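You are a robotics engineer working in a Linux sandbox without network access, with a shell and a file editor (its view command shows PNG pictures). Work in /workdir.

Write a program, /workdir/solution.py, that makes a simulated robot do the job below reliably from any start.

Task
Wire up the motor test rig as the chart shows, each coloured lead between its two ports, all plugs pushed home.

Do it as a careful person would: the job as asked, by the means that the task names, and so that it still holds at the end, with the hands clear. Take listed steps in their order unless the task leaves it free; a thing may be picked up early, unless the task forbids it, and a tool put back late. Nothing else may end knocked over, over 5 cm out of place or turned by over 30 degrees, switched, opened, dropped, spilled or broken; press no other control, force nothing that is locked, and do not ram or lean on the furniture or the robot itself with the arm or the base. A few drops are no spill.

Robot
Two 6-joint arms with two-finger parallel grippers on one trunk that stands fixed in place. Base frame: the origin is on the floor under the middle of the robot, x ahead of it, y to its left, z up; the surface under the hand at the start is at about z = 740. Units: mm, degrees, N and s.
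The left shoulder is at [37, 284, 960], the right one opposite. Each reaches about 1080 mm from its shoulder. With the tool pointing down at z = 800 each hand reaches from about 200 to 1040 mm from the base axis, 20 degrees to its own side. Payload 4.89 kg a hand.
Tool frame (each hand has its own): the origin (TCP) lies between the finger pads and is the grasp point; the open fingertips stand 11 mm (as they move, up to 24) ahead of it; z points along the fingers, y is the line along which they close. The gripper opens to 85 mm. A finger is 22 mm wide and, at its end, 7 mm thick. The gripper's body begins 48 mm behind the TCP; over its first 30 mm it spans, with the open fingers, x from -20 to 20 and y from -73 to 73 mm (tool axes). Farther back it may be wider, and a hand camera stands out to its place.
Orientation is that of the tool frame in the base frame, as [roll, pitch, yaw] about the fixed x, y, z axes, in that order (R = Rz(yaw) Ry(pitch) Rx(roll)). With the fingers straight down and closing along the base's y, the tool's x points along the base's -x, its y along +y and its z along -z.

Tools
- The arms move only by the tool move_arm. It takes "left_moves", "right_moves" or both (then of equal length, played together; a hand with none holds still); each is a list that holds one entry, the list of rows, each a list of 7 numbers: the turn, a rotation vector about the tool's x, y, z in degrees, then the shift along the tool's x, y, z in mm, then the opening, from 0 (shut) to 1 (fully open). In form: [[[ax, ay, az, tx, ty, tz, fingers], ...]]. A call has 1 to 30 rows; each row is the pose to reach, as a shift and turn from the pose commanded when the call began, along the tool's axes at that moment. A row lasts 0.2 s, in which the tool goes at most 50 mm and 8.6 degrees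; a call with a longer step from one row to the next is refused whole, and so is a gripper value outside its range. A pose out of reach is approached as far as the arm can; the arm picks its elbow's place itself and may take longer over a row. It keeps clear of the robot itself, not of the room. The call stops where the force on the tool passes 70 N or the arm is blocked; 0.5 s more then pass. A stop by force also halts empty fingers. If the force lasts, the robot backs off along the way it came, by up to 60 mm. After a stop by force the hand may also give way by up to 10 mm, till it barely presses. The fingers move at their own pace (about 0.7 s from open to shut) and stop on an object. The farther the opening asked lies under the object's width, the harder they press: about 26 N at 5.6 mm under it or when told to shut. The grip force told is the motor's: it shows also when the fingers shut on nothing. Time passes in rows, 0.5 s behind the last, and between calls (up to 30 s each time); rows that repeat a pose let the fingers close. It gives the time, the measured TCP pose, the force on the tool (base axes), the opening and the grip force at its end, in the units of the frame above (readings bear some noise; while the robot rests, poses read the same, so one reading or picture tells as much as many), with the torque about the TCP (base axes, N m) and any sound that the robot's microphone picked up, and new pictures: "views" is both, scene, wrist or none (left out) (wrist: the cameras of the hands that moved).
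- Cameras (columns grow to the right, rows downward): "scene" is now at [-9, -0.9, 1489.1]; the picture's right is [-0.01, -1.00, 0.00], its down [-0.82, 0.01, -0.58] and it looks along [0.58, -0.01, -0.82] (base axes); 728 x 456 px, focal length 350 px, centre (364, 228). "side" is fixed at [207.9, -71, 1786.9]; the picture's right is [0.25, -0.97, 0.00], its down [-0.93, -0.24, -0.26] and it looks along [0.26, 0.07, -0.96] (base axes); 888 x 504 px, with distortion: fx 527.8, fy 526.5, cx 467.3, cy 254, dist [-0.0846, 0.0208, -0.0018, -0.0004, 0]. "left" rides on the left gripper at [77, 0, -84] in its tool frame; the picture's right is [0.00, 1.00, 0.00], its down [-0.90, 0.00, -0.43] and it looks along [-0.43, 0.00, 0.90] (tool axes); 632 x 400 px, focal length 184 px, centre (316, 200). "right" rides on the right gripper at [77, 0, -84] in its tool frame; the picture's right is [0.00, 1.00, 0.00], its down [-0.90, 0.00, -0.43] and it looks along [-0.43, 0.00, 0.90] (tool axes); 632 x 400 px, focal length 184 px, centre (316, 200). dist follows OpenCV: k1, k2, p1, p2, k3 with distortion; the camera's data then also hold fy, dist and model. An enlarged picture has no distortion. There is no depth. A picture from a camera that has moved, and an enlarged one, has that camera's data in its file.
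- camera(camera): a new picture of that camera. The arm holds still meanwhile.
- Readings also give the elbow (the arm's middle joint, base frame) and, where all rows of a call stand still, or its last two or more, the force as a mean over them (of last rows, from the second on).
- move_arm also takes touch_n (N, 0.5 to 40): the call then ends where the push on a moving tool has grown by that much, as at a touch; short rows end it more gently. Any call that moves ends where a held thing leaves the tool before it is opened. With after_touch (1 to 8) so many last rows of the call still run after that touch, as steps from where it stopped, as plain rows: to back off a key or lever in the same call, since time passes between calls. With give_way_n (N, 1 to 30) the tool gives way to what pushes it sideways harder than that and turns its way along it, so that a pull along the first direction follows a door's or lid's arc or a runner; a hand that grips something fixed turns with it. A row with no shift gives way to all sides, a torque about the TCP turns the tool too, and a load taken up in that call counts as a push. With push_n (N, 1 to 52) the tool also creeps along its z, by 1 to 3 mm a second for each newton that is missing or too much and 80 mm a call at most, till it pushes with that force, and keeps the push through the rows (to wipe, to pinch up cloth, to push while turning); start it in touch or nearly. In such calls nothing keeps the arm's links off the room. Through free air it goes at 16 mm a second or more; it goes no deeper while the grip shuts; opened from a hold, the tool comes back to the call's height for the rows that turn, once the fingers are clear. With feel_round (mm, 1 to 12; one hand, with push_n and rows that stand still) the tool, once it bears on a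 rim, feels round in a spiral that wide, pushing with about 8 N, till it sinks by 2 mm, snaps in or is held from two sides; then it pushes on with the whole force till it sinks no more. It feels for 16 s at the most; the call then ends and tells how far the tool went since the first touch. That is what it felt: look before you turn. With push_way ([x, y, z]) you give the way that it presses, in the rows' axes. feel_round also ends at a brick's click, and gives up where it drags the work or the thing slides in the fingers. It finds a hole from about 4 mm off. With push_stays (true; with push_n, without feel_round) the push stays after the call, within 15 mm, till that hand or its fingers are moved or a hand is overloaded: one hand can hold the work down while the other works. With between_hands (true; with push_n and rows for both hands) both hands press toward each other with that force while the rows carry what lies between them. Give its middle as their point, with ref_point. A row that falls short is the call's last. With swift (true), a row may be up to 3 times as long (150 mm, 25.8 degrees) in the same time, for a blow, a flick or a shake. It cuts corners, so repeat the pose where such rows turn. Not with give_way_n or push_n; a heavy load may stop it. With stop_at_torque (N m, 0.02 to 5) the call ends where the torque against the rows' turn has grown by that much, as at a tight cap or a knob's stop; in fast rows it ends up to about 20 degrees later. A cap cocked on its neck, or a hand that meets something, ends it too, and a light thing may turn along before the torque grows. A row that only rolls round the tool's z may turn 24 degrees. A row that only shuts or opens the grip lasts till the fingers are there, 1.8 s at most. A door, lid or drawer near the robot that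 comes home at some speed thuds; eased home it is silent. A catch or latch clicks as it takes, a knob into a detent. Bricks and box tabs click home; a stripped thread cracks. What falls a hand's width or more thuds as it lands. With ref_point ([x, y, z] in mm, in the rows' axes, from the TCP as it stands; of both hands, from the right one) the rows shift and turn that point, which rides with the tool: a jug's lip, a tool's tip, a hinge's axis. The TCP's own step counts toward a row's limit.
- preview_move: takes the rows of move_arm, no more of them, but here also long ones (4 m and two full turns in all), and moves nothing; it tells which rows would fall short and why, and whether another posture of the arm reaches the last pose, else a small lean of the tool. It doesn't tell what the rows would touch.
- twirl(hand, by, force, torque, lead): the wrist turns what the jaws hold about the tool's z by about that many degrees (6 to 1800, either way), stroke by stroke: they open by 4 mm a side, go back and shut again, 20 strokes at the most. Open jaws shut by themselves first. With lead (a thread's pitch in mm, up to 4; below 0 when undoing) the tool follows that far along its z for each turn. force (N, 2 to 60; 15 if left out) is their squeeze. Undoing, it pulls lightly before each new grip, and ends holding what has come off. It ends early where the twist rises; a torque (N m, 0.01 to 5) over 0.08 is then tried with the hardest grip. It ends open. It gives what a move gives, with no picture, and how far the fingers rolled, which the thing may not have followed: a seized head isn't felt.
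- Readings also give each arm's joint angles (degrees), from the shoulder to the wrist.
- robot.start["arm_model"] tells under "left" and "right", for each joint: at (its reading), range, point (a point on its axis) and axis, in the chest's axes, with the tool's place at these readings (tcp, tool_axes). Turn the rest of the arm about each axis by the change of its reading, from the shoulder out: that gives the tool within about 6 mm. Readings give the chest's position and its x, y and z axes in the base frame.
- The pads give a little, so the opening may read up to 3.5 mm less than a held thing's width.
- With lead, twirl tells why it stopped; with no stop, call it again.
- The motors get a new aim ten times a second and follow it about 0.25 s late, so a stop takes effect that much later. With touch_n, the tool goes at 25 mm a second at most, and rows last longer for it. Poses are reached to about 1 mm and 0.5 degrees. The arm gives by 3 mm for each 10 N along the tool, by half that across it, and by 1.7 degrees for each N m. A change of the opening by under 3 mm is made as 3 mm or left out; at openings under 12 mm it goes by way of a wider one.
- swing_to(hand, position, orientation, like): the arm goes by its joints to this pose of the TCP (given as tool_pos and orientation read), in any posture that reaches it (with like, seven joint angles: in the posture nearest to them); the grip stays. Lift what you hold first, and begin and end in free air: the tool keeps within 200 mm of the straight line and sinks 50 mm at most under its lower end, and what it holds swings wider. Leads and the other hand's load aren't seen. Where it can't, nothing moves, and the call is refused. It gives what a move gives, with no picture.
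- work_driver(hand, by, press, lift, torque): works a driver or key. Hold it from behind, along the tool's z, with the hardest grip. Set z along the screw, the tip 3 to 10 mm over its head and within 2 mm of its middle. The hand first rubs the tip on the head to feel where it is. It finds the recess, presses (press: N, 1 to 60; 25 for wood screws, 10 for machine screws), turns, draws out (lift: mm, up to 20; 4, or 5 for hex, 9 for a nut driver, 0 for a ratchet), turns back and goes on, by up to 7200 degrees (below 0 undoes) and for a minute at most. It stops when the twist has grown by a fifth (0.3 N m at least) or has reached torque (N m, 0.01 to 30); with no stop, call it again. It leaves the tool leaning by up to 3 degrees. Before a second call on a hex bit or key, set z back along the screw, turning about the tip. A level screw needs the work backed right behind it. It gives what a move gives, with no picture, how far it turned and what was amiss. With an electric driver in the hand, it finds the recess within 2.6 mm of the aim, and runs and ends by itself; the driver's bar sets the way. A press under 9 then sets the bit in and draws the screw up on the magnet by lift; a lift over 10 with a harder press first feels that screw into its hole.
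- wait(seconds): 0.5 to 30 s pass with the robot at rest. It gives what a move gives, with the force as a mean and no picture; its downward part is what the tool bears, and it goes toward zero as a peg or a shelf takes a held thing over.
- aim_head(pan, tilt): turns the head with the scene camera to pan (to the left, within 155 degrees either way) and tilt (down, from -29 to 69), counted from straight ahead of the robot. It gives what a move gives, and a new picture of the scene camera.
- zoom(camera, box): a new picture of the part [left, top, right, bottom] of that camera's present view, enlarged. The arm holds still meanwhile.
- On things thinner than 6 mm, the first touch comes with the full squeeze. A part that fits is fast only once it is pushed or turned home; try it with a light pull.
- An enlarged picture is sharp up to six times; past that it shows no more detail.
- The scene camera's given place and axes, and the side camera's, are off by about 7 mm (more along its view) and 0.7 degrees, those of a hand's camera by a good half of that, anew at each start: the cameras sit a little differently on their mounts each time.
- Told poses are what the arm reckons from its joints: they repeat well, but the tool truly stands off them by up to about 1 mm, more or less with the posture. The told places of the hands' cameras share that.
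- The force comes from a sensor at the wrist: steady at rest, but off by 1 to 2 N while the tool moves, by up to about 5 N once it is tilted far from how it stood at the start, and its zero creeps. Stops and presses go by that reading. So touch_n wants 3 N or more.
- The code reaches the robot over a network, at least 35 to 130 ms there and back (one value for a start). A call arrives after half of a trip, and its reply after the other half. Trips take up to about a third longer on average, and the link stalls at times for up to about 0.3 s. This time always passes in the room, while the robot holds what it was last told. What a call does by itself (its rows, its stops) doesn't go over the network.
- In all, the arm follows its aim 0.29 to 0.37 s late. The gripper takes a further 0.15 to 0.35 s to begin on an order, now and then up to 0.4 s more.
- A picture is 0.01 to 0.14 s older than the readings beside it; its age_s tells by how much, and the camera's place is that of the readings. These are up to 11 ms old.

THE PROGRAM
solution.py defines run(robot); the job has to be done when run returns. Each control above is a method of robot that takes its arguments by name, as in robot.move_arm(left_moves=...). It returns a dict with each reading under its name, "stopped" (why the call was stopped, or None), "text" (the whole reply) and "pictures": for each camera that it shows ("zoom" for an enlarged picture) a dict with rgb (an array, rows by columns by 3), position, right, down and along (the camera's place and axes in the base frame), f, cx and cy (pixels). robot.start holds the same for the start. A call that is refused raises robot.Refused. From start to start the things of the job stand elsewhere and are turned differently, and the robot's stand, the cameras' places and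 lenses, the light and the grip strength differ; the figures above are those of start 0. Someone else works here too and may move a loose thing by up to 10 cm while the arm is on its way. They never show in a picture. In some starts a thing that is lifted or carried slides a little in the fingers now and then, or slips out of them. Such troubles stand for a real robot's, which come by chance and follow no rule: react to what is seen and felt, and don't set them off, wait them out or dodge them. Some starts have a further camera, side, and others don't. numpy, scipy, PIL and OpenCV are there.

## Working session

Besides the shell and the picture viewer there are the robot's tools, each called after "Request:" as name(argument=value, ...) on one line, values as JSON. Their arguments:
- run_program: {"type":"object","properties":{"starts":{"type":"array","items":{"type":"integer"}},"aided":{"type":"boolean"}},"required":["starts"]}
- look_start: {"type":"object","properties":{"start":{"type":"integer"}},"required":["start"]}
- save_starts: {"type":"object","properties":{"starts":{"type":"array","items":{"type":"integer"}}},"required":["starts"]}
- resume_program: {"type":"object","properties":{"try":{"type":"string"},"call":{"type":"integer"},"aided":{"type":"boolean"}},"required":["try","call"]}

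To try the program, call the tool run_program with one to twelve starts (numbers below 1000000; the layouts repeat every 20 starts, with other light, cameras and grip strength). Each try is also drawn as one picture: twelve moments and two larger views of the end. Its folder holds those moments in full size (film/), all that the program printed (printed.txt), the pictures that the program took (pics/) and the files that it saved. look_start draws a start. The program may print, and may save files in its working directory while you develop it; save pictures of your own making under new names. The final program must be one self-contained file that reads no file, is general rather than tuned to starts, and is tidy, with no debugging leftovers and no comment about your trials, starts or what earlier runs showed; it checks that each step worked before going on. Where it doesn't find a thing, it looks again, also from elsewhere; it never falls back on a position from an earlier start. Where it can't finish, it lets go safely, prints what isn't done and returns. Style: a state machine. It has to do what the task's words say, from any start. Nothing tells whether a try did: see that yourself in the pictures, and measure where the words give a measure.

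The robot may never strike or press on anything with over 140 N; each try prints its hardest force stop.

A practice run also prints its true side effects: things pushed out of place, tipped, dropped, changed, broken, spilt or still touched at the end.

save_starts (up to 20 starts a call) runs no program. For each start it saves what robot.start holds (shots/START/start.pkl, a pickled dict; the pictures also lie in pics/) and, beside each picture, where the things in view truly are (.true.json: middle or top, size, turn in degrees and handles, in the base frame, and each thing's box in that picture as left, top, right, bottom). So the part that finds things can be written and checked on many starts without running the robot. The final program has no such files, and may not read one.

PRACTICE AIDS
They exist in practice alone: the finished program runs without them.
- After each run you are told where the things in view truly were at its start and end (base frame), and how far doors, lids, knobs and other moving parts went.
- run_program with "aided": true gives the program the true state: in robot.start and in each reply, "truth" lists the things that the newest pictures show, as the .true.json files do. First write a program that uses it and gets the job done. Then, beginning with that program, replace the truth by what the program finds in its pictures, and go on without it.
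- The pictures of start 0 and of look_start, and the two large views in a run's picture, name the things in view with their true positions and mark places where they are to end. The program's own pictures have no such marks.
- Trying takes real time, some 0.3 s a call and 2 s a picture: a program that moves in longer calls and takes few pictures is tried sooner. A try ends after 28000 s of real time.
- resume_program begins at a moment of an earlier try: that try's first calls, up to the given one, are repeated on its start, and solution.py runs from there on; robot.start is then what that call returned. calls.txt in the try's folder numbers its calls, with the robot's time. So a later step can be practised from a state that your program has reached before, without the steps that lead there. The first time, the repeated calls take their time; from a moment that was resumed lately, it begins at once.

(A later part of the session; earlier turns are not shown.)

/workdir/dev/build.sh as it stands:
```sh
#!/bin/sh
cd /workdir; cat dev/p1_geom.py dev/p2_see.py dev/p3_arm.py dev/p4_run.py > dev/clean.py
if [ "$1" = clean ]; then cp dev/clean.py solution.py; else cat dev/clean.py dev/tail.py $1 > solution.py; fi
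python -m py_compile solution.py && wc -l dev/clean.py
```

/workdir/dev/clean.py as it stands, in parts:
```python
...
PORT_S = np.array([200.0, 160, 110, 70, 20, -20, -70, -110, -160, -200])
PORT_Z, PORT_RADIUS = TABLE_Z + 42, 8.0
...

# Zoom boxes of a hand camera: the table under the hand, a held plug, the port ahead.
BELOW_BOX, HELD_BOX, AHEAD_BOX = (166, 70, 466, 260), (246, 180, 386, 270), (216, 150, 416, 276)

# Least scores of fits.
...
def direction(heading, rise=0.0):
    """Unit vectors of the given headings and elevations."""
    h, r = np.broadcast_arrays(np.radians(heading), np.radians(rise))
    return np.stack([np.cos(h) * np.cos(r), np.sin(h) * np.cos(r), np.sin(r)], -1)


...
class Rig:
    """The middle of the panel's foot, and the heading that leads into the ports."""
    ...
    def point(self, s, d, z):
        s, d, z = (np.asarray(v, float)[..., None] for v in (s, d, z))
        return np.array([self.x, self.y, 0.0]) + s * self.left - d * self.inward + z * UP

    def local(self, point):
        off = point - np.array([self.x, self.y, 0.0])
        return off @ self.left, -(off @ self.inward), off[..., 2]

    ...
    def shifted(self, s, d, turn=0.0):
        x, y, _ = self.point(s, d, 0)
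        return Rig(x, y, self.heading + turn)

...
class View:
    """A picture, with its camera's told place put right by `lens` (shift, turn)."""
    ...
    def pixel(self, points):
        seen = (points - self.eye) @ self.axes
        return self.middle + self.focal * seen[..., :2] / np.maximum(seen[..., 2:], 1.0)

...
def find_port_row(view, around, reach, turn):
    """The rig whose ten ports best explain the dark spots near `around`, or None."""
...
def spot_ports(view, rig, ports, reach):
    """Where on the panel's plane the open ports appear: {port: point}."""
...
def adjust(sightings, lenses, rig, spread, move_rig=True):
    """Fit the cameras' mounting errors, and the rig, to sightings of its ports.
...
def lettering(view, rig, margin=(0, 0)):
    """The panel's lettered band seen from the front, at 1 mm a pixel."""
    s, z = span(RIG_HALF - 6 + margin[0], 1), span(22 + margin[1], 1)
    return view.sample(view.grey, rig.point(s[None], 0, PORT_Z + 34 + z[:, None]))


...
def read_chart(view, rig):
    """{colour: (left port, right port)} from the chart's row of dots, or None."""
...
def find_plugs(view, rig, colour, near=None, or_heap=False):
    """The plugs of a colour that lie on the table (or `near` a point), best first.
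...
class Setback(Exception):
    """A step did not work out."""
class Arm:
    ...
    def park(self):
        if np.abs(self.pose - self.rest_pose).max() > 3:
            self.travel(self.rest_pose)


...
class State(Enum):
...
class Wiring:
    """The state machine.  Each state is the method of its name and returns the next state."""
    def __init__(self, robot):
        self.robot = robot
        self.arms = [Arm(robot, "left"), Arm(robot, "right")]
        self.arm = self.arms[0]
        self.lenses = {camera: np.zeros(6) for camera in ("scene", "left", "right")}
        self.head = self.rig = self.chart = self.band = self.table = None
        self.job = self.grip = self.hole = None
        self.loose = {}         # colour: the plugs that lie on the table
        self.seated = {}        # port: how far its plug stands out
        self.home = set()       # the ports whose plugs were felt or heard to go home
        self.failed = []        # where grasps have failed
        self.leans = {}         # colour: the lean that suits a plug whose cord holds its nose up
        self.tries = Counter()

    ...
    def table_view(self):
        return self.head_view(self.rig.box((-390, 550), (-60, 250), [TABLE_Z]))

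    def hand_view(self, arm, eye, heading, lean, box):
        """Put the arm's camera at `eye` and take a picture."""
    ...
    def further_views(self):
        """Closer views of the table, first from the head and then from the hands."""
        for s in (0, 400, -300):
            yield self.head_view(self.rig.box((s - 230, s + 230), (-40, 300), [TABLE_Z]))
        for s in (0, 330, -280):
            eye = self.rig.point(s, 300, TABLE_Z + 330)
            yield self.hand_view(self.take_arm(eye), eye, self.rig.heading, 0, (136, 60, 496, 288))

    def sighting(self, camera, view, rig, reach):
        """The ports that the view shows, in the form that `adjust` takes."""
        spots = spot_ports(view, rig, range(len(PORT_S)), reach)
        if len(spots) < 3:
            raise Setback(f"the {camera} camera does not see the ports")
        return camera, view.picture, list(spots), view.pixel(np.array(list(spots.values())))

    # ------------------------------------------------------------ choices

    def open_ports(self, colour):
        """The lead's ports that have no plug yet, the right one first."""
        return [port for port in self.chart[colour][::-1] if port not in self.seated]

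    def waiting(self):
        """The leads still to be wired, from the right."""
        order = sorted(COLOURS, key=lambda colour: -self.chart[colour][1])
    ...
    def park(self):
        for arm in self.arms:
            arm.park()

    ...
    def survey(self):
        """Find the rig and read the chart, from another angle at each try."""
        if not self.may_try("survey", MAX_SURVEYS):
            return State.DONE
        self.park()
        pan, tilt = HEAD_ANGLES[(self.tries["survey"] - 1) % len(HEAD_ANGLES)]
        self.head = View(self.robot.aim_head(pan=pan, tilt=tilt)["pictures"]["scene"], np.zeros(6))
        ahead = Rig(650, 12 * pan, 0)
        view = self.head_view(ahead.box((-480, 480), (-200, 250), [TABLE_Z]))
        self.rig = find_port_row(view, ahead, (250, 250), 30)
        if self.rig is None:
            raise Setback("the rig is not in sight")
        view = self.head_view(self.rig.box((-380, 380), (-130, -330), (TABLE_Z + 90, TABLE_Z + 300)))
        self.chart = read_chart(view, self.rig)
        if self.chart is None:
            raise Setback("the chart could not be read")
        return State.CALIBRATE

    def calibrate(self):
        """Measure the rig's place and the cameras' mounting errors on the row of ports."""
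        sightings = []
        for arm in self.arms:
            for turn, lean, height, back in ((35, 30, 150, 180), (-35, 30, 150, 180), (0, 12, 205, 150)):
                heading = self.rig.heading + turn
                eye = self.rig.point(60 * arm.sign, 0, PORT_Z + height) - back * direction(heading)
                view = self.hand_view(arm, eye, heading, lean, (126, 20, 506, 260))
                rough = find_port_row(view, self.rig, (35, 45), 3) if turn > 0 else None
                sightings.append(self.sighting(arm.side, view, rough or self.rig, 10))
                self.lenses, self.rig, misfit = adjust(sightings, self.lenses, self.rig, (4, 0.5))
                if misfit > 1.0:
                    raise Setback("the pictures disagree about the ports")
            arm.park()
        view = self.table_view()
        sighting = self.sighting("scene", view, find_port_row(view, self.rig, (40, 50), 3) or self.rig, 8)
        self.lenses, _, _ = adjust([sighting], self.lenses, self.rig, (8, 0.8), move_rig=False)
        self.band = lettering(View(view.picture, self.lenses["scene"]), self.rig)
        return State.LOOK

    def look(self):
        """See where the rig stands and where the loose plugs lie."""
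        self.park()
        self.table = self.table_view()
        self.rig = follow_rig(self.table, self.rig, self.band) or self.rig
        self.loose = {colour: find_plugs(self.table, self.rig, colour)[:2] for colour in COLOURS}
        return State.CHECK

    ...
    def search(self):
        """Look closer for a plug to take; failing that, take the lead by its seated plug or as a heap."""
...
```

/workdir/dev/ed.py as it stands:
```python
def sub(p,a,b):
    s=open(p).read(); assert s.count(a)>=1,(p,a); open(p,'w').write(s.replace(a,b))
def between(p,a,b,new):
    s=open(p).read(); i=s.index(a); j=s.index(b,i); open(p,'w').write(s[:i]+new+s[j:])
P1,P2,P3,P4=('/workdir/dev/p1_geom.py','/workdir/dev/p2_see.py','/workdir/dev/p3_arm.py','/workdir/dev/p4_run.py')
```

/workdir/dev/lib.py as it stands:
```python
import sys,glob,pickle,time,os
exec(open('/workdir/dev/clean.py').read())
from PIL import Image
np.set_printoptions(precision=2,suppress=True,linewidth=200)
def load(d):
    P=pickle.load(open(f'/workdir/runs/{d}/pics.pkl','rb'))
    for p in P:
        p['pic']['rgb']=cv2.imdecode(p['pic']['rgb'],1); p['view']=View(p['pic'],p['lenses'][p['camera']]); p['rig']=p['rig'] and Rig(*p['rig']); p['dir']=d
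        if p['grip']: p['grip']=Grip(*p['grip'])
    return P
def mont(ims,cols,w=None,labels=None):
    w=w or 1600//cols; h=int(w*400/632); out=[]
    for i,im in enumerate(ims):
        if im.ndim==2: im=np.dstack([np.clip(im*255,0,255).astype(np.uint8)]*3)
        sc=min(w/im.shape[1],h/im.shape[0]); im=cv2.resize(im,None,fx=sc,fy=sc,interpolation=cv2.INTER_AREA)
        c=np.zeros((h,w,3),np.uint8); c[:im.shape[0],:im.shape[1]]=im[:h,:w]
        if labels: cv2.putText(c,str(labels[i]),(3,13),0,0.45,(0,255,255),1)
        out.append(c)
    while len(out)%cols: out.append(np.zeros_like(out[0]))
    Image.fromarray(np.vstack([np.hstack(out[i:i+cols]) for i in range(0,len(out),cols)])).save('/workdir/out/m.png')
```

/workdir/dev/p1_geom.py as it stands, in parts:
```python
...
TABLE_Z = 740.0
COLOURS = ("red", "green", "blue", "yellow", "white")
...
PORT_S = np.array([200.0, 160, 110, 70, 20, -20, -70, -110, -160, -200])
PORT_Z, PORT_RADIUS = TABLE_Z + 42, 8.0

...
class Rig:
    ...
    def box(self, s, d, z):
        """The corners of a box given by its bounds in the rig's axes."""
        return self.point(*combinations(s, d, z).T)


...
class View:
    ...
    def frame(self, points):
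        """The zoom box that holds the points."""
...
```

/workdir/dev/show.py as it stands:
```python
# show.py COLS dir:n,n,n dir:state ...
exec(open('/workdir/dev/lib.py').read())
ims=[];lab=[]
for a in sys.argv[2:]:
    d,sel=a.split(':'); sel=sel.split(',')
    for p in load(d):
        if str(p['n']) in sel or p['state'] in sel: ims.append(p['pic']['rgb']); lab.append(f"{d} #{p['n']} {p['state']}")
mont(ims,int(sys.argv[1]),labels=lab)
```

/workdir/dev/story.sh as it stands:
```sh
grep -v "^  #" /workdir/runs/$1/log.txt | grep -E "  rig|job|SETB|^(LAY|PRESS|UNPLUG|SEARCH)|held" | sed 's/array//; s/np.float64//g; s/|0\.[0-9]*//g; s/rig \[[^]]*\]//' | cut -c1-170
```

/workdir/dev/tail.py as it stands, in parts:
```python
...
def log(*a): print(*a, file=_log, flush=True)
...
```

```bash
cd /workdir; head -30 runs/018_start127/log.txt | cut -c1-130; python dev/show.py 3 018_start127:4,5,7,9,11,14,15,16,18
```

```text
SURVEY
  #1 t=2.1 l n=7  [ 379.5  349.6 1180.1] F [0.8, -0.1, 0.0] w 85.1 0.1  
  #2 t=4.3 r n=8  [ 380.2 -350.2 1180.2] F [-0.3, 0.1, -0.2] w 85.1 0.1  
  #4 zoom scene
  #5 zoom scene
CALIBRATE
  #6 t=9.7 l n=14  [ 19.5  58.5 896.9] F [-1.2, 0.3, 0.5] w 85.1 0.1  
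  #7 zoom left
  #8 t=12.4 l n=9  [101.8  58.3 897.7] F [-1.5, 0.1, 0.3] w 85.1 0.1  
  #9 zoom left
SETBACK the left camera does not see the ports
RECOVER
SURVEY
  #10 t=15.8 l n=13  [ 361.   303.3 1181.7] F [0.4, -0.4, -0.2] w 85.1 0.2  
  #12 zoom scene
  #13 zoom scene
CALIBRATE
  #14 t=21.1 l n=14  [ 20.1  58.7 895.7] F [-0.5, 0.7, 0.1] w 85.1 0.1  
  #15 zoom left
  #16 t=23.7 l n=9  [100.5  57.6 898.1] F [-1.6, 0.3, 0.3] w 85.1 0.1  
  #17 zoom left
SETBACK the left camera does not see the ports
RECOVER
SURVEY
  #18 t=27.0 l n=13  [ 361.   303.5 1182.9] F [0.4, 0.3, 1.1] w 85.1 0.1  
  #20 zoom scene
  #21 zoom scene
CALIBRATE
  #22 t=32.5 l n=14  [ 19.2  58.4 896.8] F [-1.0, 0.4, 0.5] w 85.1 0.1  
  #23 zoom left
```

View /workdir/out/m.png

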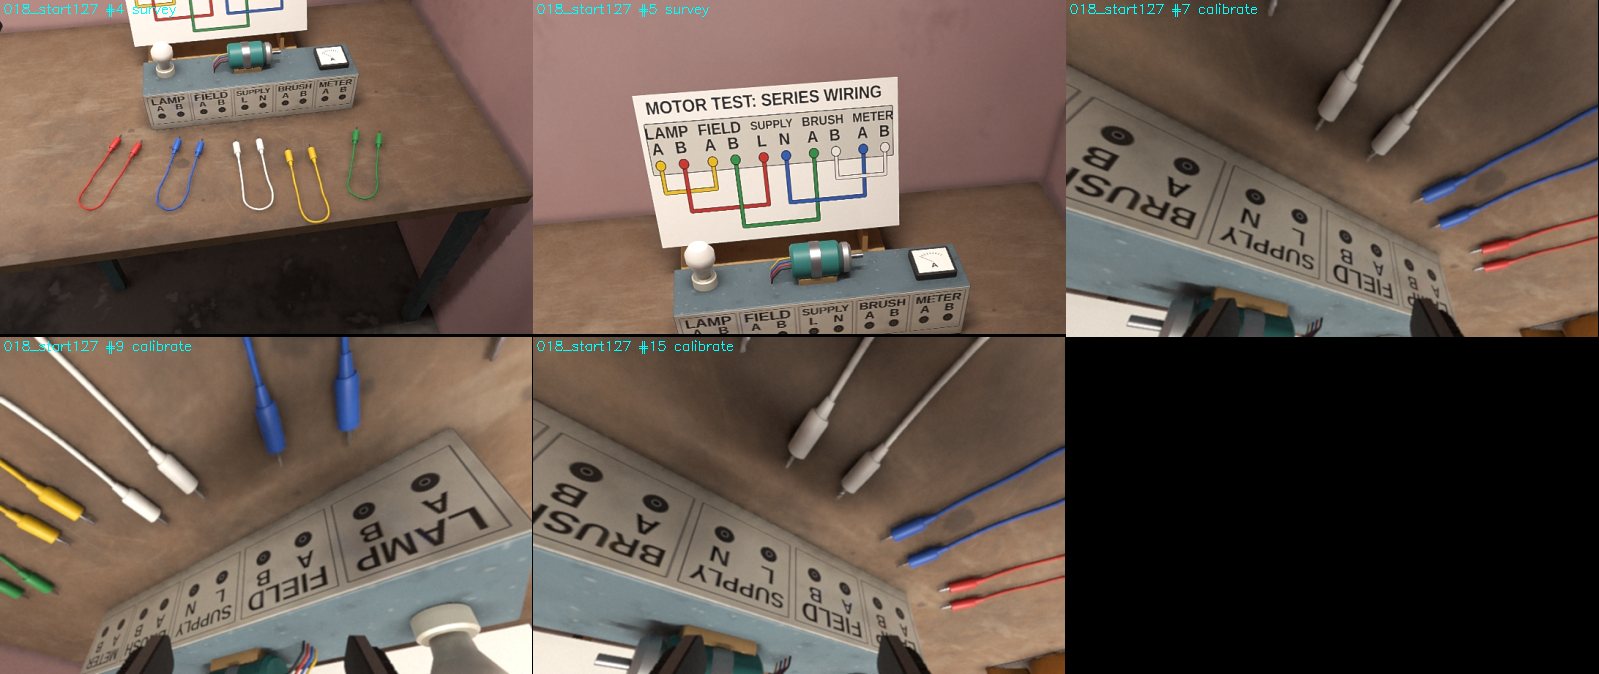

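```bash
cd /workdir && cat > dev/t11.py <<'E'
exec(open('/workdir/dev/lib.py').read())
P=[p for p in load('018_start127') if p['state']=='calibrate'][:2]
true=Rig(781,44,9).shifted(0,55)
print('true',true)
for p in P:
    v=p['view']; rig=p['rig']; print(p['n'],rig,p['lenses']['left'])
    r=find_port_row(v,rig,(35,45),3); print(' rough',r)
    for R,name in((rig,'rig'),(r,'rough'),(true,'true')):
        if R:
            sp=spot_ports(v,R,range(10),10); print('  ',name,{k:np.round(np.array(R.local(x))[[0,2]]-[PORT_S[k],PORT_Z],1) for k,x in sp.items()})
E
python dev/t11.py
```

```text
true Rig(x=np.float64(726.6771412672674), y=np.float64(35.3961044227873), heading=9.0)
7 Rig(x=np.float64(730.7757380994283), y=np.float64(26.96813183171132), heading=np.float64(9.0)) [0. 0. 0. 0. 0. 0.]
 rough Rig(x=np.float64(735.5803367580602), y=np.float64(35.85950726893433), heading=np.float64(9.0))
   rig {0: array([-0.7,  4.2]), 1: array([1.2, 4.2]), 2: array([3.8, 4. ]), 3: array([5.5, 3.8]), 4: array([7.5, 3.5]), 5: array([9. , 3.2])}
   rough {0: array([ 1.5, -1.8]), 1: array([ 1.8, -1.8]), 2: array([ 2.3, -2.2]), 3: array([ 2.3, -2.2]), 4: array([ 2.2, -2.5]), 5: array([ 2.2, -2.8]), 6: array([ 2.2, -3. ]), 7: array([ 2.3, -3.2])}
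   true {2: array([-8.2,  6.8]), 3: array([-5.8,  6.5]), 4: array([-2.7,  6.2]), 5: array([-0.5,  6. ]), 6: array([2.2, 5.8]), 7: array([4.5, 5.5])}
9 Rig(x=np.float64(735.4511563822718), y=np.float64(37.895465035834356), heading=np.float64(8.837487095385955)) [ 0.01  1.99 -1.35 -0.02 -0.08 -0.12]
 rough Rig(x=np.float64(733.1354123296081), y=np.float64(27.306231010996616), heading=np.float64(9.837487095385955))
   rig {0: array([-7.2, -6. ]), 1: array([-8.5, -6. ])}
   rough {0: array([1.5, 2. ]), 1: array([2.2, 1.5]), 2: array([2.5, 0.5]), 3: array([ 2.5, -0.2]), 4: array([ 1.3, -1.2]), 5: array([ 0.3, -2. ]), 6: array([-2., -3.]), 7: array([-4. , -3.8]), 8: array([-7. , -4.8])}
   true {0: array([-8. ,  4.5]), 1: array([-6.5,  4.2]), 2: array([-4.7,  4.2]), 3: array([-3.5,  4. ]), 4: array([-2.5,  4. ]), 5: array([-1.3,  4. ]), 6: array([-0.2,  3.8]), 7: array([0.7, 3.5]), 8: array([2. , 3.5]), 9: array([2.5, 3.2])}
```

```bash
cd /workdir && python - <<'E'
exec(open('dev/ed.py').read())
between(P4,'    def sighting(self','    # ------------------------------------------------------------ choices','''    def sighting(self, camera, view):
        """The ports that the view shows, in the form that `adjust` takes."""
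        guesses = filter(None, (find_port_row(view, self.rig, (35, 45), 3), self.rig))
        spots = max((spot_ports(view, guess, range(len(PORT_S)), 10) for guess in guesses), key=len)
        if len(spots) < 3:
            raise Setback(f"the {camera} camera does not see the ports")
        return camera, view.picture, list(spots), view.pixel(np.array(list(spots.values())))

''')
between(P4,'    def calibrate(self','    def look(self','''    def calibrate(self):
        """Measure the rig's place and the cameras' mounting errors on the row of ports."""
        sightings, aside = [], 60 - 20 * (self.tries["survey"] - 1)
        for arm in self.arms:
            for turn, lean, height, back in ((35, 30, 150, 180), (-35, 30, 150, 180), (0, 12, 205, 150)):
                heading = self.rig.heading + turn
                eye = self.rig.point(aside * arm.sign, 0, PORT_Z + height) - back * direction(heading)
                sightings.append(self.sighting(arm.side, self.hand_view(arm, eye, heading, lean, PANEL_BOX)))
                self.lenses, self.rig, misfit = adjust(sightings, self.lenses, self.rig, (4, 0.5))
                if misfit > 1.0:
                    raise Setback("the pictures disagree about the ports")
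            arm.park()
        view = self.table_view()
        self.lenses, _, _ = adjust([self.sighting("scene", view)], self.lenses, self.rig, (8, 0.8), move_rig=False)
        self.band = lettering(View(view.picture, self.lenses["scene"]), self.rig)
        return State.LOOK

''')
sub(P4,'''        self.park()
        pan, tilt = HEAD''','''        self.park()
        self.lenses = {camera: np.zeros(6) for camera in ("scene", "left", "right")}
        pan, tilt = HEAD''')
sub(P4,'''        self.lenses = {camera: np.zeros(6) for camera in ("scene", "left", "right")}
        self.head = self.rig = self.chart = self.band = self.table = None
''','''        self.lenses = self.head = self.rig = self.chart = self.band = self.table = None
''')
sub(P1,'''# Zoom boxes of a hand camera: the table under the hand, a held plug, the port ahead.
BELOW_BOX, HELD_BOX, AHEAD_BOX = (166, 70, 466, 260), (246, 180, 386, 270), (216, 150, 416, 276)
''','''# Zoom boxes of a hand camera.
PANEL_BOX, TABLE_BOX, BELOW_BOX = (126, 20, 506, 260), (136, 60, 496, 288), (166, 70, 466, 260)
HELD_BOX, AHEAD_BOX = (246, 180, 386, 270), (216, 150, 416, 276)
''')
sub(P4,'self.rig.heading, 0, (136, 60, 496, 288))','self.rig.heading, 0, TABLE_BOX)')
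E
sh dev/build.sh; cat > dev/t12.py <<'E'
exec(open('/workdir/dev/lib.py').read())
for d in sys.argv[1:]:
    d=os.path.basename(d)
    P=[p for p in load(d) if p['state']=='calibrate'][:7]
    w=Wiring.__new__(Wiring); w.rig=P[0]['rig']; w.lenses={c:np.zeros(6) for c in('scene','left','right')}; S=[]; out=[]; t=time.process_time()
    for p in P[:2] if '127' in d else P:
        c=p['camera']; s=w.sighting(c,View(p['pic'],w.lenses[c]))
        if c!='scene':
            S.append(s); w.lenses,w.rig,m=adjust(S,w.lenses,w.rig,(4,.5))
        else: w.lenses,_,m=adjust([s],w.lenses,w.rig,(8,.8),move_rig=False)
        out.append(f"{len(s[2])}|{m:.2f}")
    print(d,*out,'%.1f %.1f %.2f'%(w.rig.x,w.rig.y,w.rig.heading),'t%.0f'%(time.process_time()-t))
E
python dev/t12.py runs/018_* runs/015_* runs/016_*
```

```text
1227 dev/clean.py
018_start120 8|0.06 10|0.07 10|0.17 10|0.15 8|0.19 9|0.20 10|0.09 563.2 3.7 -1.66 t1
018_start121 7|0.08 10|0.06 9|0.09 9|0.09 8|0.14 9|0.14 10|0.11 638.9 2.3 0.21 t1
018_start122 8|0.15 10|0.14 9|0.15 10|0.13 7|0.14 9|0.16 10|0.07 627.0 34.7 8.93 t1
018_start123 8|0.08 10|0.10 9|0.12 10|0.11 8|0.23 9|0.21 10|0.07 675.2 -63.5 8.87 t1
018_start124 8|0.07 10|0.09 9|0.09 10|0.08 7|0.18 9|0.20 10|0.08 625.8 34.8 9.28 t1
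018_start125 8|0.05 10|0.05 9|0.11 10|0.11 8|0.22 9|0.25 10|0.09 726.8 -14.8 8.33 t1
018_start126 6|0.06 10|0.07 9|0.10 10|0.09 7|0.18 9|0.18 10|0.09 579.7 -46.8 6.19 t1
018_start127 8|0.07 9|0.11 727.6 36.5 9.10 t0
018_start128 8|0.10 10|0.09 9|0.12 10|0.12 8|0.28 9|0.27 10|0.12 628.9 52.0 5.15 t1
018_start129 8|0.06 10|0.10 9|0.09 10|0.09 8|0.16 9|0.16 10|0.14 633.8 50.8 6.68 t1
018_start130 7|0.07 10|0.06 9|0.09 10|0.10 8|0.15 9|0.15 10|0.06 675.1 -13.8 9.22 t1
018_start131 7|0.06 10|0.06 9|0.18 10|0.15 8|0.18 9|0.17 10|0.08 627.3 54.2 7.26 t1
015_start1 8|0.07 10|0.08 9|0.11 10|0.11 8|0.24 9|0.25 10|0.11 639.7 3.8 -0.42 t1
015_start14 8|0.11 10|0.10 9|0.14 10|0.12 7|0.18 9|0.19 10|0.07 699.5 18.4 -2.01 t1
015_start15 7|0.09 10|0.08 9|0.11 10|0.10 8|0.11 9|0.11 10|0.11 625.5 35.9 9.16 t1
015_start16 8|0.05 10|0.11 9|0.13 10|0.12 8|0.22 9|0.23 10|0.11 646.5 29.2 3.86 t1
015_start17 8|0.13 10|0.15 9|0.16 10|0.14 8|0.21 9|0.24 10|0.09 615.5 61.1 5.30 t1
015_start18 7|0.03 10|0.08 9|0.09 10|0.09 8|0.10 9|0.12 10|0.10 626.1 -14.2 8.88 t1
015_start19 8|0.05 10|0.11 9|0.14 10|0.13 8|0.17 9|0.16 10|0.08 630.3 60.9 4.40 t1
015_start6 7|0.06 10|0.08 9|0.12 9|0.12 8|0.22 9|0.26 10|0.11 578.8 -45.0 6.39 t1
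016_start23 6|0.06 10|0.08 9|0.09 10|0.08 8|0.17 9|0.17 10|0.08 676.5 -64.1 9.01 t1
016_start30 7|0.07 10|0.08 9|0.08 10|0.07 8|0.15 9|0.17 10|0.08 675.6 -14.7 8.98 t1
```

Request:
save_starts(starts=[200,201,202,203,204,205,206,207,208,209,210,211,212,213,214,215,216,217,218,219])

```text
shots/200: start.pkl, pics/000_scene.true.json, pics/000_right.true.json, pics/000_left.true.json, pics/000_side.true.json
shots/201: start.pkl, pics/000_scene.true.json, pics/000_right.true.json, pics/000_left.true.json, pics/000_side.true.json
shots/202: start.pkl, pics/000_scene.true.json, pics/000_right.true.json, pics/000_left.true.json, pics/000_side.true.json
shots/203: start.pkl, pics/000_scene.true.json, pics/000_right.true.json, pics/000_left.true.json, pics/000_side.true.json
shots/204: start.pkl, pics/000_scene.true.json, pics/000_right.true.json, pics/000_left.true.json, pics/000_side.true.json
shots/205: start.pkl, pics/000_scene.true.json, pics/000_right.true.json, pics/000_left.true.json, pics/000_side.true.json
shots/206: start.pkl, pics/000_scene.true.json, pics/000_right.true.json, pics/000_left.true.json, pics/000_side.true.json
shots/207: start.pkl, pics/000_scene.true.json, pics/000_right.true.json, pics/000_left.true.json, pics/000_side.true.json
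shots/208: start.pkl, pics/000_scene.true.json, pics/000_right.true.json, pics/000_left.true.json, pics/000_side.true.json
shots/209: start.pkl, pics/000_scene.true.json, pics/000_right.true.json, pics/000_left.true.json, pics/000_side.true.json
shots/210: start.pkl, pics/000_scene.true.json, pics/000_right.true.json, pics/000_left.true.json, pics/000_side.true.json
shots/211: start.pkl, pics/000_scene.true.json, pics/000_right.true.json, pics/000_left.true.json, pics/000_side.true.json
shots/212: start.pkl, pics/000_scene.true.json, pics/000_right.true.json, pics/000_left.true.json, pics/000_side.true.json
shots/213: start.pkl, pics/000_scene.true.json, pics/000_right.true.json, pics/000_left.true.json, pics/000_side.true.json
shots/214: start.pkl, pics/000_scene.true.json, pics/000_right.true.json, pics/000_left.true.json, pics/000_side.true.json
shots/215: start.pkl, pics/000_scene.true.json, pics/000_right.true.json, pics/000_left.true.json, pics/000_side.true.json
shots/216: start.pkl, pics/000_scene.true.json, pics/000_right.true.json, pics/000_left.true.json, pics/000_side.true.json
shots/217: start.pkl, pics/000_scene.true.json, pics/000_right.true.json, pics/000_left.true.json, pics/000_side.true.json
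shots/218: start.pkl, pics/000_scene.true.json, pics/000_right.true.json, pics/000_left.true.json, pics/000_side.true.json
shots/219: start.pkl, pics/000_scene.true.json, pics/000_right.true.json, pics/000_left.true.json, pics/000_side.true.json
```

```bash
cd /workdir && grep -B14 -A3 SETB runs/018_start131/log.txt | cut -c1-150; sh dev/story.sh 018_start128 | sed -n 1,14p; ls dev
```

```text
ALIGN
  #50 t=83.3 r n=6  [-169.9   53.9  882.5] F [-1.5, 0.9, -0.1] w 13.4 37.3  
  #51 zoom right
   hole off [-0.4  0.7  0. ]
INSERT
  #52 t=85.6 r n=8  [-200.6   45.1  802.6] F [-1.4, 0.7, 0.0] w 13.4 36.8  
  #53 t=86.4 r n=1  [-200.5   44.1  802.5] F [-1.6, 0.2, -0.3] w 13.4 36.4  
  #54 t=88.5 r n=8 {'touch_n': 10} [-200.4   35.3  801.9] F [-0.9, 0.3, 0.1] w 13.4 36.8 stopped in row 7 (right hand): the force on the tool changed 
   push (9, 10) depth 1.8 
  #55 t=91.8 r n=3 {'push_n': 12, 'feel_round': 6} [-200.6   26.5  803.6] F [-2.6, 0.3, -0.5] w 13.4 36.7 stopped in row 3 (right hand): it sank and b
  #56 t=93.6 r n=5 {'touch_n': 24} [-200.5   26.   803.9] F [-3.6, -0.2, -0.7] w 13.4 36.3 stopped in row 5 (right hand): the force on the tool change
   push (20.0, 24) depth 10.3 
  #57 t=95.6 r n=9 {'touch_n': 30} [-200.2   25.9  804. ] F [-4.4, -0.7, -1.1] w 13.4 37.3 stopped in row 7 (right hand): the force on the tool change
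   push (27.0, 30) depth 10.5 
SETBACK the white plug did not snap home
RECOVER
  #58 t=97.8 r n=8  [-200.1   70.8  803.8] F [0.5, -0.2, 0.2] w 13.4 37.2  
  #59 t=99.5 r n=5  [-171.   137.6  821.7] F [-0.4, 0.3, 0.3] w 13.4 36.8  
    r(231,116,-23) r(185,136,-23) g(-271,60,29) g(-315,35,29) b(105,140,12) b(56,130,12) y(-96,104,17) y(-144,89,17) w(-1,102,24) w(-46,80,25)
   job yellow None ((320.0), (100.0)) fly [-143.8   89.1  746.5]
LAY
    r(185,136,-23) r(231,116,-23) g(-272,60,28) g(-315,35,29) b(105,140,12) b(56,130,12) y(408,122,27) y(317,102,5) w(-1,102,24) w(-46,80,25)
   job white 9 None  [-45.8  80.4 746.5]
   held [-2.7  1.  21.5] 14.5 score 0.81
    r(185,136,-23) r(231,116,-22) g(-272,60,28) g(-315,35,29) b(105,141,12) b(56,130,12) y(408,122,27) y(317,102,5) w(-29,107,64)
   job white 7 None  [-28.8 107.  746.5]
   held [-0.5  1.  21.7] 14.5 score 0.79
    r(185,136,-23) r(231,116,-23) g(-271,60,29) g(-315,35,29) b(105,140,12) b(56,130,12) y(408,122,27) y(317,102,6)
   job blue 8 None  [ 55.8 129.9 746.5]
   held [-2.9  1.2 22.3] 15.0 score 0.83
    r(185,136,-23) r(231,116,-22) g(-272,60,28) g(-315,35,29) b(27,143,81) y(408,122,27) y(317,102,5)
   job blue 5 None  [ 27.1 143.5 746.5]
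base.py
base2.py
build.sh
c1.py
clean.py
dump.py
ed.py
lib.py
looks.py
m1.py
mont.py
p1_geom.py
p2_see.py
p3_arm.py
p4_run.py
reach.py
show.py
story.sh
sum.py
t10.py
t11.py
t12.py
t3.py
t4.py
t5.py
t6.py
t7.py
t8.py
t9.py
t_chart.py
t_see.py
tail.py
x_heap.py
x_unplug.py
```

```bash
cd /workdir && cat dev/t9.py; python dev/t9.py 016_start23 015_start16 017_start15 | cut -c1-900; grep -E "held" runs/018_start131/log.txt | head -3;  python dev/show.py 3 018_start131:49,51,74,76 016_start23:50,52
```

```text
exec(open('/workdir/dev/lib.py').read())
def held_truth(p):
    T=[t for t in p['truth'] or [] if t['name']==p['colour']+' plug']
    t=min(T,key=lambda t:np.linalg.norm(np.array(t['centre'])-p['pose'][:3]),default=None)
    if t is None or np.linalg.norm(np.array(t['centre'])-p['pose'][:3])>50: return None
    ax=direction(t['yaw']+90,t['tilt']-90); return np.array(t['centre'])-5.5*ax,t['yaw']+90,t['tilt']-90
if __name__=='__main__':
  for d in sys.argv[1:]:
    for p in load(d):
        if p['state'] in ('align','inspect') and p['pic']['f']>700:
            T=held_truth(p)
            if not T: print(d,p['n'],'no truth'); continue
            c,h,pitch=T; pose=p['pose']; F=np.array([direction(pose[3]),direction(pose[3]+90),UP])
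            g,sc=fit_held(p['view'],p['colour'],pose,p['grip'])
            tip=c+PIN_TIP*direction(h,pitch); et=g.centre(pose)+PIN_TIP*direction(pose[3],pose[4]-g.lean)
            print(d,p['n'],p['colour'][0],'true: shift',np.round(F@(c-p['grip'].centre(pose)),1),'yaw %.0f pitch %.0f'%(wrap(h-pose[3]),pitch),'| est pitch %.1f sc %.2f'%(pose[4]-g.lean,sc),'tip err',np.round(F@(et-tip),1))
016_start23 50 w true: shift [-2.5  0.6  0.5] yaw -0 pitch 0 | est pitch 1.0 sc 0.87 tip err [3.  0.2 0.3]
016_start23 79 w true: shift [-2.6  0.6  0.2] yaw -0 pitch 1 | est pitch 2.2 sc 0.86 tip err [2.5 0.5 0.9]
016_start23 101 w true: shift [-3.1 -0.1 -0.1] yaw -0 pitch 0 | est pitch 0.9 sc 0.86 tip err [2.5 0.9 0.9]
016_start23 123 b true: shift [-1.4  0.7  0.6] yaw -0 pitch 0 | est pitch -0.9 sc 0.90 tip err [ 1.5  0.  -0.8]
016_start23 145 b true: shift [-2.5 -0.1  0.5] yaw 0 pitch 0 | est pitch -0.3 sc 0.91 tip err [ 2.3  0.6 -0.6]
016_start23 167 b true: shift [-3.4  0.2  0.4] yaw -0 pitch 0 | est pitch -0.0 sc 0.88 tip err [ 2.8  0.3 -0.4]
016_start23 190 g true: shift [-1.3  0.5 -1. ] yaw 0 pitch 6 | est pitch 4.4 sc 0.89 tip err [-0.3  0.2  1.3]
016_start23 212 g true: shift [-2.3  0.  -0.1] yaw -1 pitch 0 | est pitch 0.2 sc 0.90 tip err [1.9 1.3 0.2]
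016_start23 233 g true: shift [-2.9 -0.   0.7] yaw -0 pitch 0 | est pitch -0.1 sc 0.87 tip err [ 2.1  1.  -0.7]
016_start23 255 r true: shift [-2.1 -0.1  0.6] yaw -0 pitch 0 | est pitch 0.6 sc 0.88 tip err [ 2.7  0.8 -0.1]
016_start23 277 r true: shift [-2.8  0.8  0.7] yaw -0 pitch 0 | est pitch 0.1 sc 0.88 tip err [ 3.4  0.3 -0.7]
016_start23 299 r true: shift [-2.3  0.4  0.4] yaw -0 pitch 0 | est pitch 0.1 sc 0.89 tip err [ 2.8  0.2 -0.3]
016_start23 321 y true: shift [-1.8  0.4  1.9] yaw -0 pitch -5 | est pitch -4.3 sc 0.93 tip err [ 2.9  0.3 -0.4]
016_start23 343 y true: shift [-1.8  0.2 -0.2] yaw 0 pitch 0 | est pitch -0.0 sc 0.90 tip err [2.3 0.5 0.2]
016_start23 365 y true: shift [-1.8  0.8  0.2] yaw 0 pitch 2 | est pitch 1.1 sc 0.93 tip err [ 1.1 -0.1 -0.4]
015_start16 65 w true: shift [-2.4  0.4 -0.1] yaw 0 pitch 0 | est pitch 0.4 sc 0.88 tip err [ 3.2 -1.5  0.4]
015_start16 87 w true: shift [-3.3  0.   0.3] yaw 0 pitch 0 | est pitch 0.8 sc 0.80 tip err [ 3.8 -1.6  0.3]
015_start16 109 b true: shift [-2.8  0.2  0.1] yaw -0 pitch 1 | est pitch 0.5 sc 0.92 tip err [ 3.6 -1.1 -0.2]
015_start16 131 b true: shift [-1.5  0.4 -0.3] yaw 0 pitch 0 | est pitch -0.3 sc 0.87 tip err [ 3.  -2.4  0.3]
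015_start16 154 g true: shift [-3.7 -0.3  1.2] yaw 0 pitch 7 | est pitch 5.7 sc 0.88 tip err [ 1.9 -1.  -0.4]
015_start16 175 g true: shift [-1.1  0.5  0.2] yaw 0 pitch 0 | est pitch 0.1 sc 0.92 tip err [ 3.2 -2.  -0.2]
015_start16 197 r true: shift [-4.1  0.3  0.1] yaw -0 pitch 0 | est pitch -0.4 sc 0.90 tip err [ 3.4 -1.8 -0.2]
015_start16 219 r true: shift [-1.4 -0.2  0.2] yaw 0 pitch 0 | est pitch 0.1 sc 0.93 tip err [ 3.1 -1.4 -0.1]
015_start16 241 y true: shift [-3.2 -0.3  2.2] yaw 0 pitch -7 | est pitch -6.5 sc 0.95 tip err [ 3.9 -1.6 -0.2]
015_start16 263 y true: shift [-0.1  0.  -0.5] yaw 0 pitch 2 | est pitch 1.6 sc 0.96 tip err [ 1.8 -1.6  0.7]
015_start16 289 y true: shift [-2.9 -0.   0.4] yaw 0 pitch 0 | est pitch 0.4 sc 0.94 tip err [ 3.5 -1.3 -0. ]
017_start15 31 w true: shift [-1.7 -0.1 -0.1] yaw -0 pitch 0 | est pitch 0.8 sc 0.91 tip err [1.2 0.4 0.6]
017_start15 70 w true: shift [-2.2 -0.7  0.5] yaw -0 pitch 0 | est pitch 0.8 sc 0.90 tip err [3.  1.  0.1]
017_start15 93 b true: shift [-1.1 -0.9  0.3] yaw 0 pitch 0 | est pitch -0.6 sc 0.92 tip err [ 1.8  0.9 -0.4]
017_start15 115 b true: shift [-2.9 -0.1  0.9] yaw 0 pitch -2 | est pitch -1.4 sc 0.89 tip err [ 1.6  0.2 -0.2]
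017_start15 155 g true: shift [-1.9  0.   1.2] yaw -0 pitch -2 | est pitch -1.8 sc 0.91 tip err [ 3.2  0.3 -0.5]
017_start15 177 g true: shift [-3.4 -0.3  0.4] yaw -0 pitch 0 | est pitch 0.1 sc 0.89 tip err [ 2.2  0.4 -0.3]
017_start15 217 r true: shift [ 9.6 -0.4  0.1] yaw 180 pitch 0 | est pitch 0.7 sc 0.87 tip err [48.2  0.1  0.4]
017_start15 239 r true: shift [ 8.3 -0.  -1.5] yaw 180 pitch 10 | est pitch 6.4 sc 0.78 tip err [43.8  0.2  1.4]
017_start15 259 r true: shift [ 9.1 -0.4  0.3] yaw 180 pitch -6 | est pitch -6.0 sc 0.77 tip err [48.6  0.2 -0.2]
017_start15 283 y true: shift [-3.6  0.2  3.1] yaw 180 pitch 19 | est pitch -22.5 sc 0.51 tip err [ 52.   -2.2 -17.9]
017_start15 304 y true: shift [-2.8 -0.6  0.7] yaw -0 pitch 7 | est pitch 6.1 sc 0.90 tip err [0.2 0.9 0.4]
017_start15 326 y true: shift [-1.7 -0.7 -0.3] yaw -0 pitch 2 | est pitch 1.5 sc 0.94 tip err [-1.1  0.8  0.5]
017_start15 353 y true: shift [-2.   0.1  0.6] yaw -1 pitch 0 | est pitch -0.6 sc 0.87 tip err [ 1.   1.  -0.8]
   held [-2.3  0.3 21.6] 14.0 score 0.81
  #55 t=91.8 r n=3 {'push_n': 12, 'feel_round': 6} [-200.6   26.5  803.6] F [-2.6, 0.3, -0.5] w 13.4 36.7 stopped in row 3 (right hand): it sank and bears again, or is held from two sides; the commanded pose is now the measured one ['the right tool went since the first touch: [8.4, 1.2, 1.3]', 'stopped in row 3 (right hand): it sank and bears again, or is held from two sides; the commanded pose is now the measured one']
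   held [-2.4  0.  22.3] 14.5 score 0.81
```

View /workdir/out/m.png

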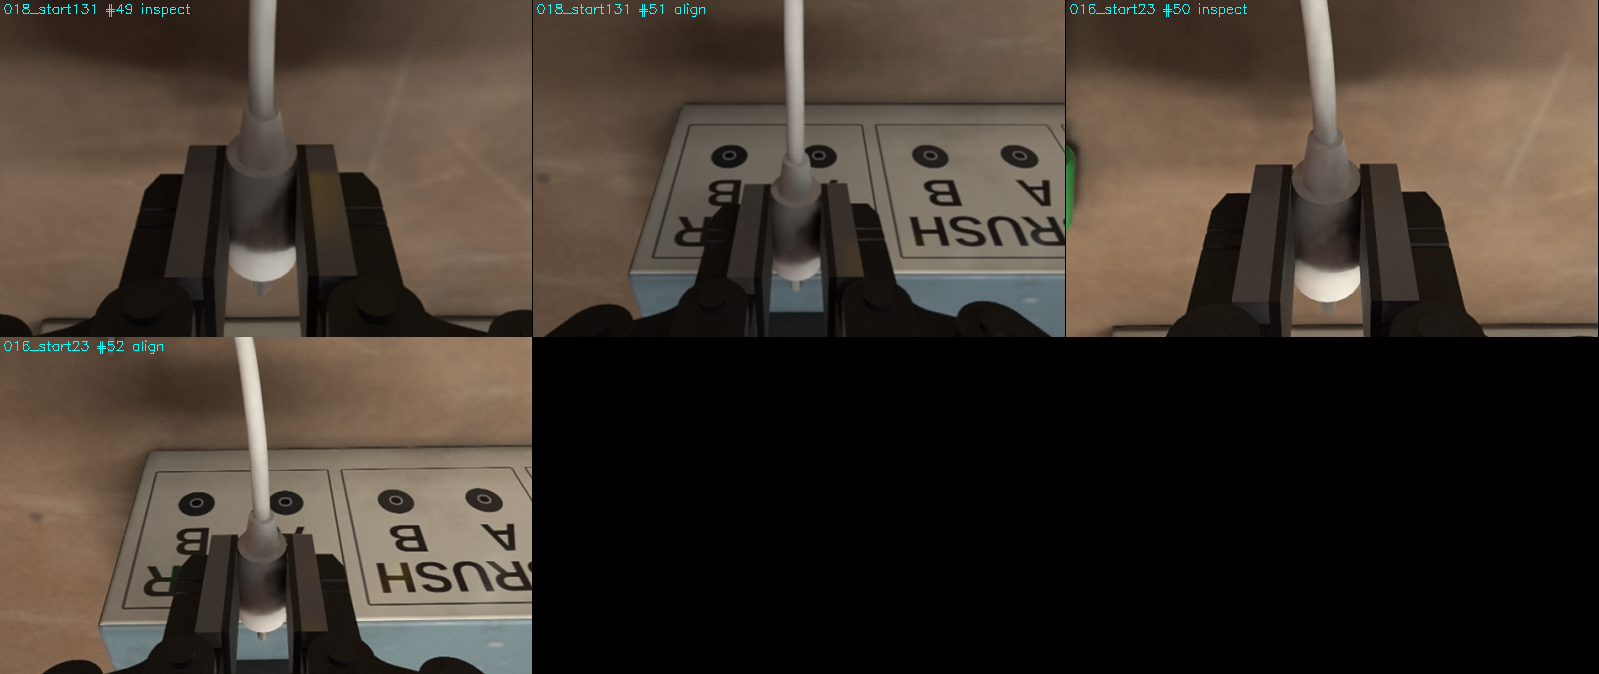

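```bash
cd /workdir && cat > dev/ins.py <<'E'
import sys,re,glob,collections,numpy as np
tot=collections.Counter()
for d in sys.argv[1:]:
    L=open(d+'/log.txt').read().split('\n'); job=None; i=0
    while i<len(L):
        l=L[i]
        if l.startswith('   job'): job=l.split()[1:3]
        if l.startswith('   held'): held=l[8:]
        if l=='INSERT':
            j=i+1
            while not re.match('[A-Z]',L[j]): j+=1
            blk=L[i+1:j]; pushes=[re.search(r'depth (\S+)( snap)?',b).groups() for b in blk if b.startswith('   push')]
            feel=[re.search(r'first touch: (\[.*?\])',b) for b in blk if 'feel_round' in b]
            fail='SETBACK' in L[j]
            tot['n']+=1; tot['feel']+=bool(feel); tot['fail']+=fail; tot['3rd']+=len(pushes)==3 and not fail
            if feel or fail or len(pushes)==3: print(d[5:],*job,held,[p[0]+'*'*bool(p[1]) for p in pushes],[f and f.group(1) for f in feel],'FAIL'*fail)
            i=j
        i+=1
print(tot)
E
python dev/ins.py runs/01[3-8]_*
```

```text
013_start6 white 7 [-1.2  1.2 21.9] 14.5 score 0.82 ['1.2', '13.9*'] ['[5.4, 0.8, 0.7]'] 
013_start8 green 3 [-1.1  0.7 19.7] 10.5 score 0.85 ['-1.1', '11.9*'] ['[8.8, 0.7, 1.7]'] 
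014_start15 yellow 2 [-2.   0.2 21.4] 14.5 score 0.87 ['7.3', '11.7', '12.1'] [] FAIL
014_start6 white 9 [-2.3  1.7 21.2] 14.0 score 0.81 ['1.1', '13.5*'] ['[8.7, 0.8, 1.3]'] 
015_start1 red 4 [-3.1  0.5 21.8] 15.0 score 0.91 ['1.5', '13.9*'] ['[8.5, 0.4, 1.1]'] 
015_start16 yellow 0 [-4.2 -1.5 22.5] 13.5 score 0.96 ['5.7', '7.6', '10.8'] [] FAIL
015_start19 blue 8 [-3.   0.2 21.3] 12.5 score 0.90 ['1.9', '14.4*'] ['[8.2, 0.4, 1.1]'] 
016_start23 white 9 [-3.1  0.7 21.7] 14.0 score 0.87 ['2.2', '10.1', '10.2'] ['[6.5, 1.4, 1.3]'] FAIL
016_start23 green 6 [-0.8  0.7 20.8] 10.5 score 0.89 ['-1.3', '11.7*'] ['[8.7, 1.5, 1.7]'] 
017_start15 yellow 0 [ 0.4 -0.  21.5] 13.5 score 0.94 ['4.9', '6.3', '8.0'] [] FAIL
018_start121 red 4 [-2.5 -1.3 22. ] 15.0 score 0.90 ['0.5', '13.3*'] ['[5.7, 0.4, 0.9]'] 
018_start123 white 9 [-2.   1.  20.6] 11.0 score 0.89 ['1.0', '9.2', '17.2*'] ['[8.6, 2.0, 2.0]'] 
018_start126 white 9 [-0.4 -0.5 21.1] 16.5 score 0.89 ['-1.1', '12.3*'] ['[8.8, 1.1, 1.6]'] 
018_start131 white 9 [-2.3  0.3 21.6] 14.0 score 0.81 ['1.8', '10.3', '10.5'] ['[8.4, 1.2, 1.3]'] FAIL
Counter({'n': 373, 'feel': 11, 'fail': 5, '3rd': 1})
```

```bash
cd /workdir && sed -i 's/PORT_Z, PORT_RADIUS = TABLE_Z + 42, 8.0/PORT_Z, PORT_RADIUS = TABLE_Z + 42.5, 8.0/' dev/p1_geom.py && sh dev/build.sh && cat > dev/t13.py <<'E'
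exec(open('/workdir/dev/lib.py').read())
import json
def up(pic,box):
    l,t,r,b=box; k=728/(r-l); im=cv2.warpAffine(pic['rgb'],np.float32([[k,0,-l*k+(k-1)/2],[0,k,-t*k+(k-1)/2]]),(728,456),flags=cv2.INTER_CUBIC)
    return dict(pic,rgb=im,f=pic['f']*k,cx=(pic['cx']-l)*k,cy=(pic['cy']-t)*k)
ims=[];lab=[]
for n in range(int(sys.argv[1]),int(sys.argv[2])):
    S=pickle.load(open(f'/workdir/shots/{n}/start.pkl','rb')); pic=S['pictures']['scene']
    J=json.load(open(f'/workdir/shots/{n}/pics/000_scene.true.json')); L=J if isinstance(J,list) else J.get('things',J)
    head=View(pic,np.zeros(6)); ahead=Rig(650,0,0)
    v=View(up(pic,head.frame(ahead.box((-480,480),(-200,250),[TABLE_Z]))),np.zeros(6))
    rig=find_port_row(v,ahead,(250,250),30)
    if rig is None: print(n,'NO RIG'); ims.append(v.rgb); lab.append(n); continue
    vc=View(up(pic,head.frame(rig.box((-380,380),(-130,-330),(TABLE_Z+90,TABLE_Z+300)))),np.zeros(6))
    ch=read_chart(vc,rig)
    v=View(up(pic,head.frame(rig.box((-390,550),(-60,250),[TABLE_Z]))),np.zeros(6)); out=[]; bad=False
    for c in COLOURS:
        T=[np.array(t['centre']) for t in L if t['name']==c+' plug']; F=find_plugs(v,rig,c)
        good=[p.score for p in F if min([np.linalg.norm((t-p.centre)[:2]) for t in T],default=99)<30]
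        out.append(c[0]+'/'.join('%.2f'%s for s in good)+'!'*(len(F)-len(good))); bad|=len(good)<2
    ok=ch=={'red':(1,4),'green':(3,6),'blue':(5,8),'yellow':(0,2),'white':(7,9)}
    print(n,'chart','ok' if ok else ch,*out,'grey %.0f'%np.median(v.grey),'<<'*bad)
    if bad or not ok: ims.append(pic['rgb']); lab.append(n)
if ims: mont(ims[:12],4,labels=lab)
E
python dev/t13.py 200 220
```

```text
1227 dev/clean.py
200 chart ok r0.91/0.88 g0.78/0.76 b0.86/0.85 y w0.71/0.66 grey 115 <<
201 chart None r0.84/0.81 g0.89/0.89 b0.79/0.72 y w0.83/0.81 grey 90 <<
202 chart ok r0.84/0.83 g0.85/0.85 b0.80/0.77 y w0.92/0.89 grey 103 <<
203 chart None r0.92/0.88 g0.81/0.80 b0.79/0.78 y w0.83/0.78 grey 121 <<
204 chart None r0.75/0.75 g0.80/0.79 b0.72 y w0.70/0.69 grey 101 <<
205 chart None r0.89/0.87 g0.71/0.68 b0.69/0.68 y w0.77/0.75 grey 121 <<
206 chart ok r0.81/0.78 g0.63 b0.66 y w0.69/0.67 grey 114 <<
207 chart None r0.70/0.66 g0.72/0.72 b0.69 y w grey 87 <<
208 chart ok r0.83/0.83 g0.82/0.80 b0.86/0.85 y w0.78/0.70 grey 81 <<
209 chart ok r0.88/0.86 g0.86/0.81 b0.89/0.87 y w0.87/0.78 grey 91 <<
210 chart None r0.73/0.73 g0.65/0.65 b0.69/0.67 y w0.78/0.71 grey 97 <<
211 chart None r0.93/0.92 g0.84/0.84 b0.83/0.79 y w0.94/0.89 grey 117 <<
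212 chart None r0.73 g0.73/0.73 b0.75 y w grey 90 <<
213 chart None r0.83/0.82 g0.73/0.70 b0.86/0.77 y w0.84/0.78 grey 86 <<
214 chart ok r0.82/0.81 g0.79/0.77 b0.76 y w0.63 grey 86 <<
215 chart ok r0.74/0.74 g0.82/0.80 b0.74/0.72 y w grey 75 <<
216 chart ok r0.80/0.77 g0.85/0.81 b0.77/0.72 y w0.69/0.66 grey 86 <<
217 chart ok r0.89/0.86 g0.85/0.81 b0.80/0.71 y w0.71/0.68 grey 120 <<
218 chart ok r0.83/0.74 g0.78/0.78 b0.77/0.77 y w0.88/0.86 grey 76 <<
219 chart ok r0.87/0.80 g0.77/0.74 b0.67/0.65 y w0.84/0.77 grey 92 <<
```

```bash
cd /workdir && python dev/t13.py 0 8; for d in runs/01[58]_*; do grep -m1 "   rig" $d/log.txt | grep -oE "[rgbyw]\([^)]*\)" | sed -E 's/\(.*\|/ /; s/\)//' | sort -k1,1 -k2,2n | awk '!s[$1]++{printf "%s%s ",$1,$2} END{print ""}' | sed "s|^|${d#runs/} |"; done
```

```text
0 chart ok r0.87/0.87 g0.80/0.73 b0.82/0.82 y w0.72/0.70 grey 104 <<
1 chart ok r0.86/0.86 g0.86/0.83 b0.82/0.77 y w0.78/0.76 grey 110 <<
2 chart ok r0.87/0.83 g0.91/0.90 b0.87/0.77 y0.62 w0.81/0.79 grey 95 <<
3 chart None r0.88/0.86! g0.88/0.88 b0.90/0.84 y w0.90/0.87 grey 91 <<
4 chart ok r0.93/0.93 g0.87/0.85 b0.87/0.87 y w0.95/0.89 grey 111 <<
5 chart None r0.82/0.78 g0.69/0.67 b y w0.67/0.65 grey 75 <<
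6 chart None r0.89/0.83 g0.78/0.74 b0.86 y w0.83/0.77 grey 111 <<
7 chart ok r0.84/0.80 g0.87/0.84 b0.77/0.70 y w0.67 grey 107 <<
015_start1 b0.95 g0.93 r0.95 w0.90 y0.90 
015_start14 b0.97 g0.96 r0.96 w0.96 y0.85 
015_start15 b0.90 g0.95 r0.94 w0.95 y0.78 
015_start16 b0.95 g0.95 r0.95 w0.86 y0.87 
015_start17 b0.94 g0.94 r0.94 w0.88 y0.81 
015_start18 b0.96 g0.94 r0.97 w0.93 y0.85 
015_start19 b0.94 g0.95 r0.97 w0.94 y0.86 
015_start6 b0.85 g0.91 r0.93 w0.94 y0.85 
018_start120 b0.95 g0.93 r0.95 w0.95 y0.80 
018_start121 b0.92 g0.93 r0.96 w0.87 y0.79 
018_start122 b0.94 g0.94 r0.95 w0.93 y0.85 
018_start123 b0.93 g0.93 r0.93 w0.77 y0.78 
018_start124 b0.90 g0.92 r0.95 w0.94 y0.87 
018_start125 b0.93 g0.93 r0.95 w0.86 y0.87 
018_start126 b0.86 g0.92 r0.94 w0.96 y0.81 
018_start127 
018_start128 b0.93 g0.91 r0.95 w0.90 y0.81 
018_start129 b0.90 g0.95 r0.96 w0.94 y0.84 
018_start130 b0.93 g0.94 r0.95 w0.92 y0.81 
018_start131 b0.96 g0.95 r0.97 w0.92 y0.86 
```

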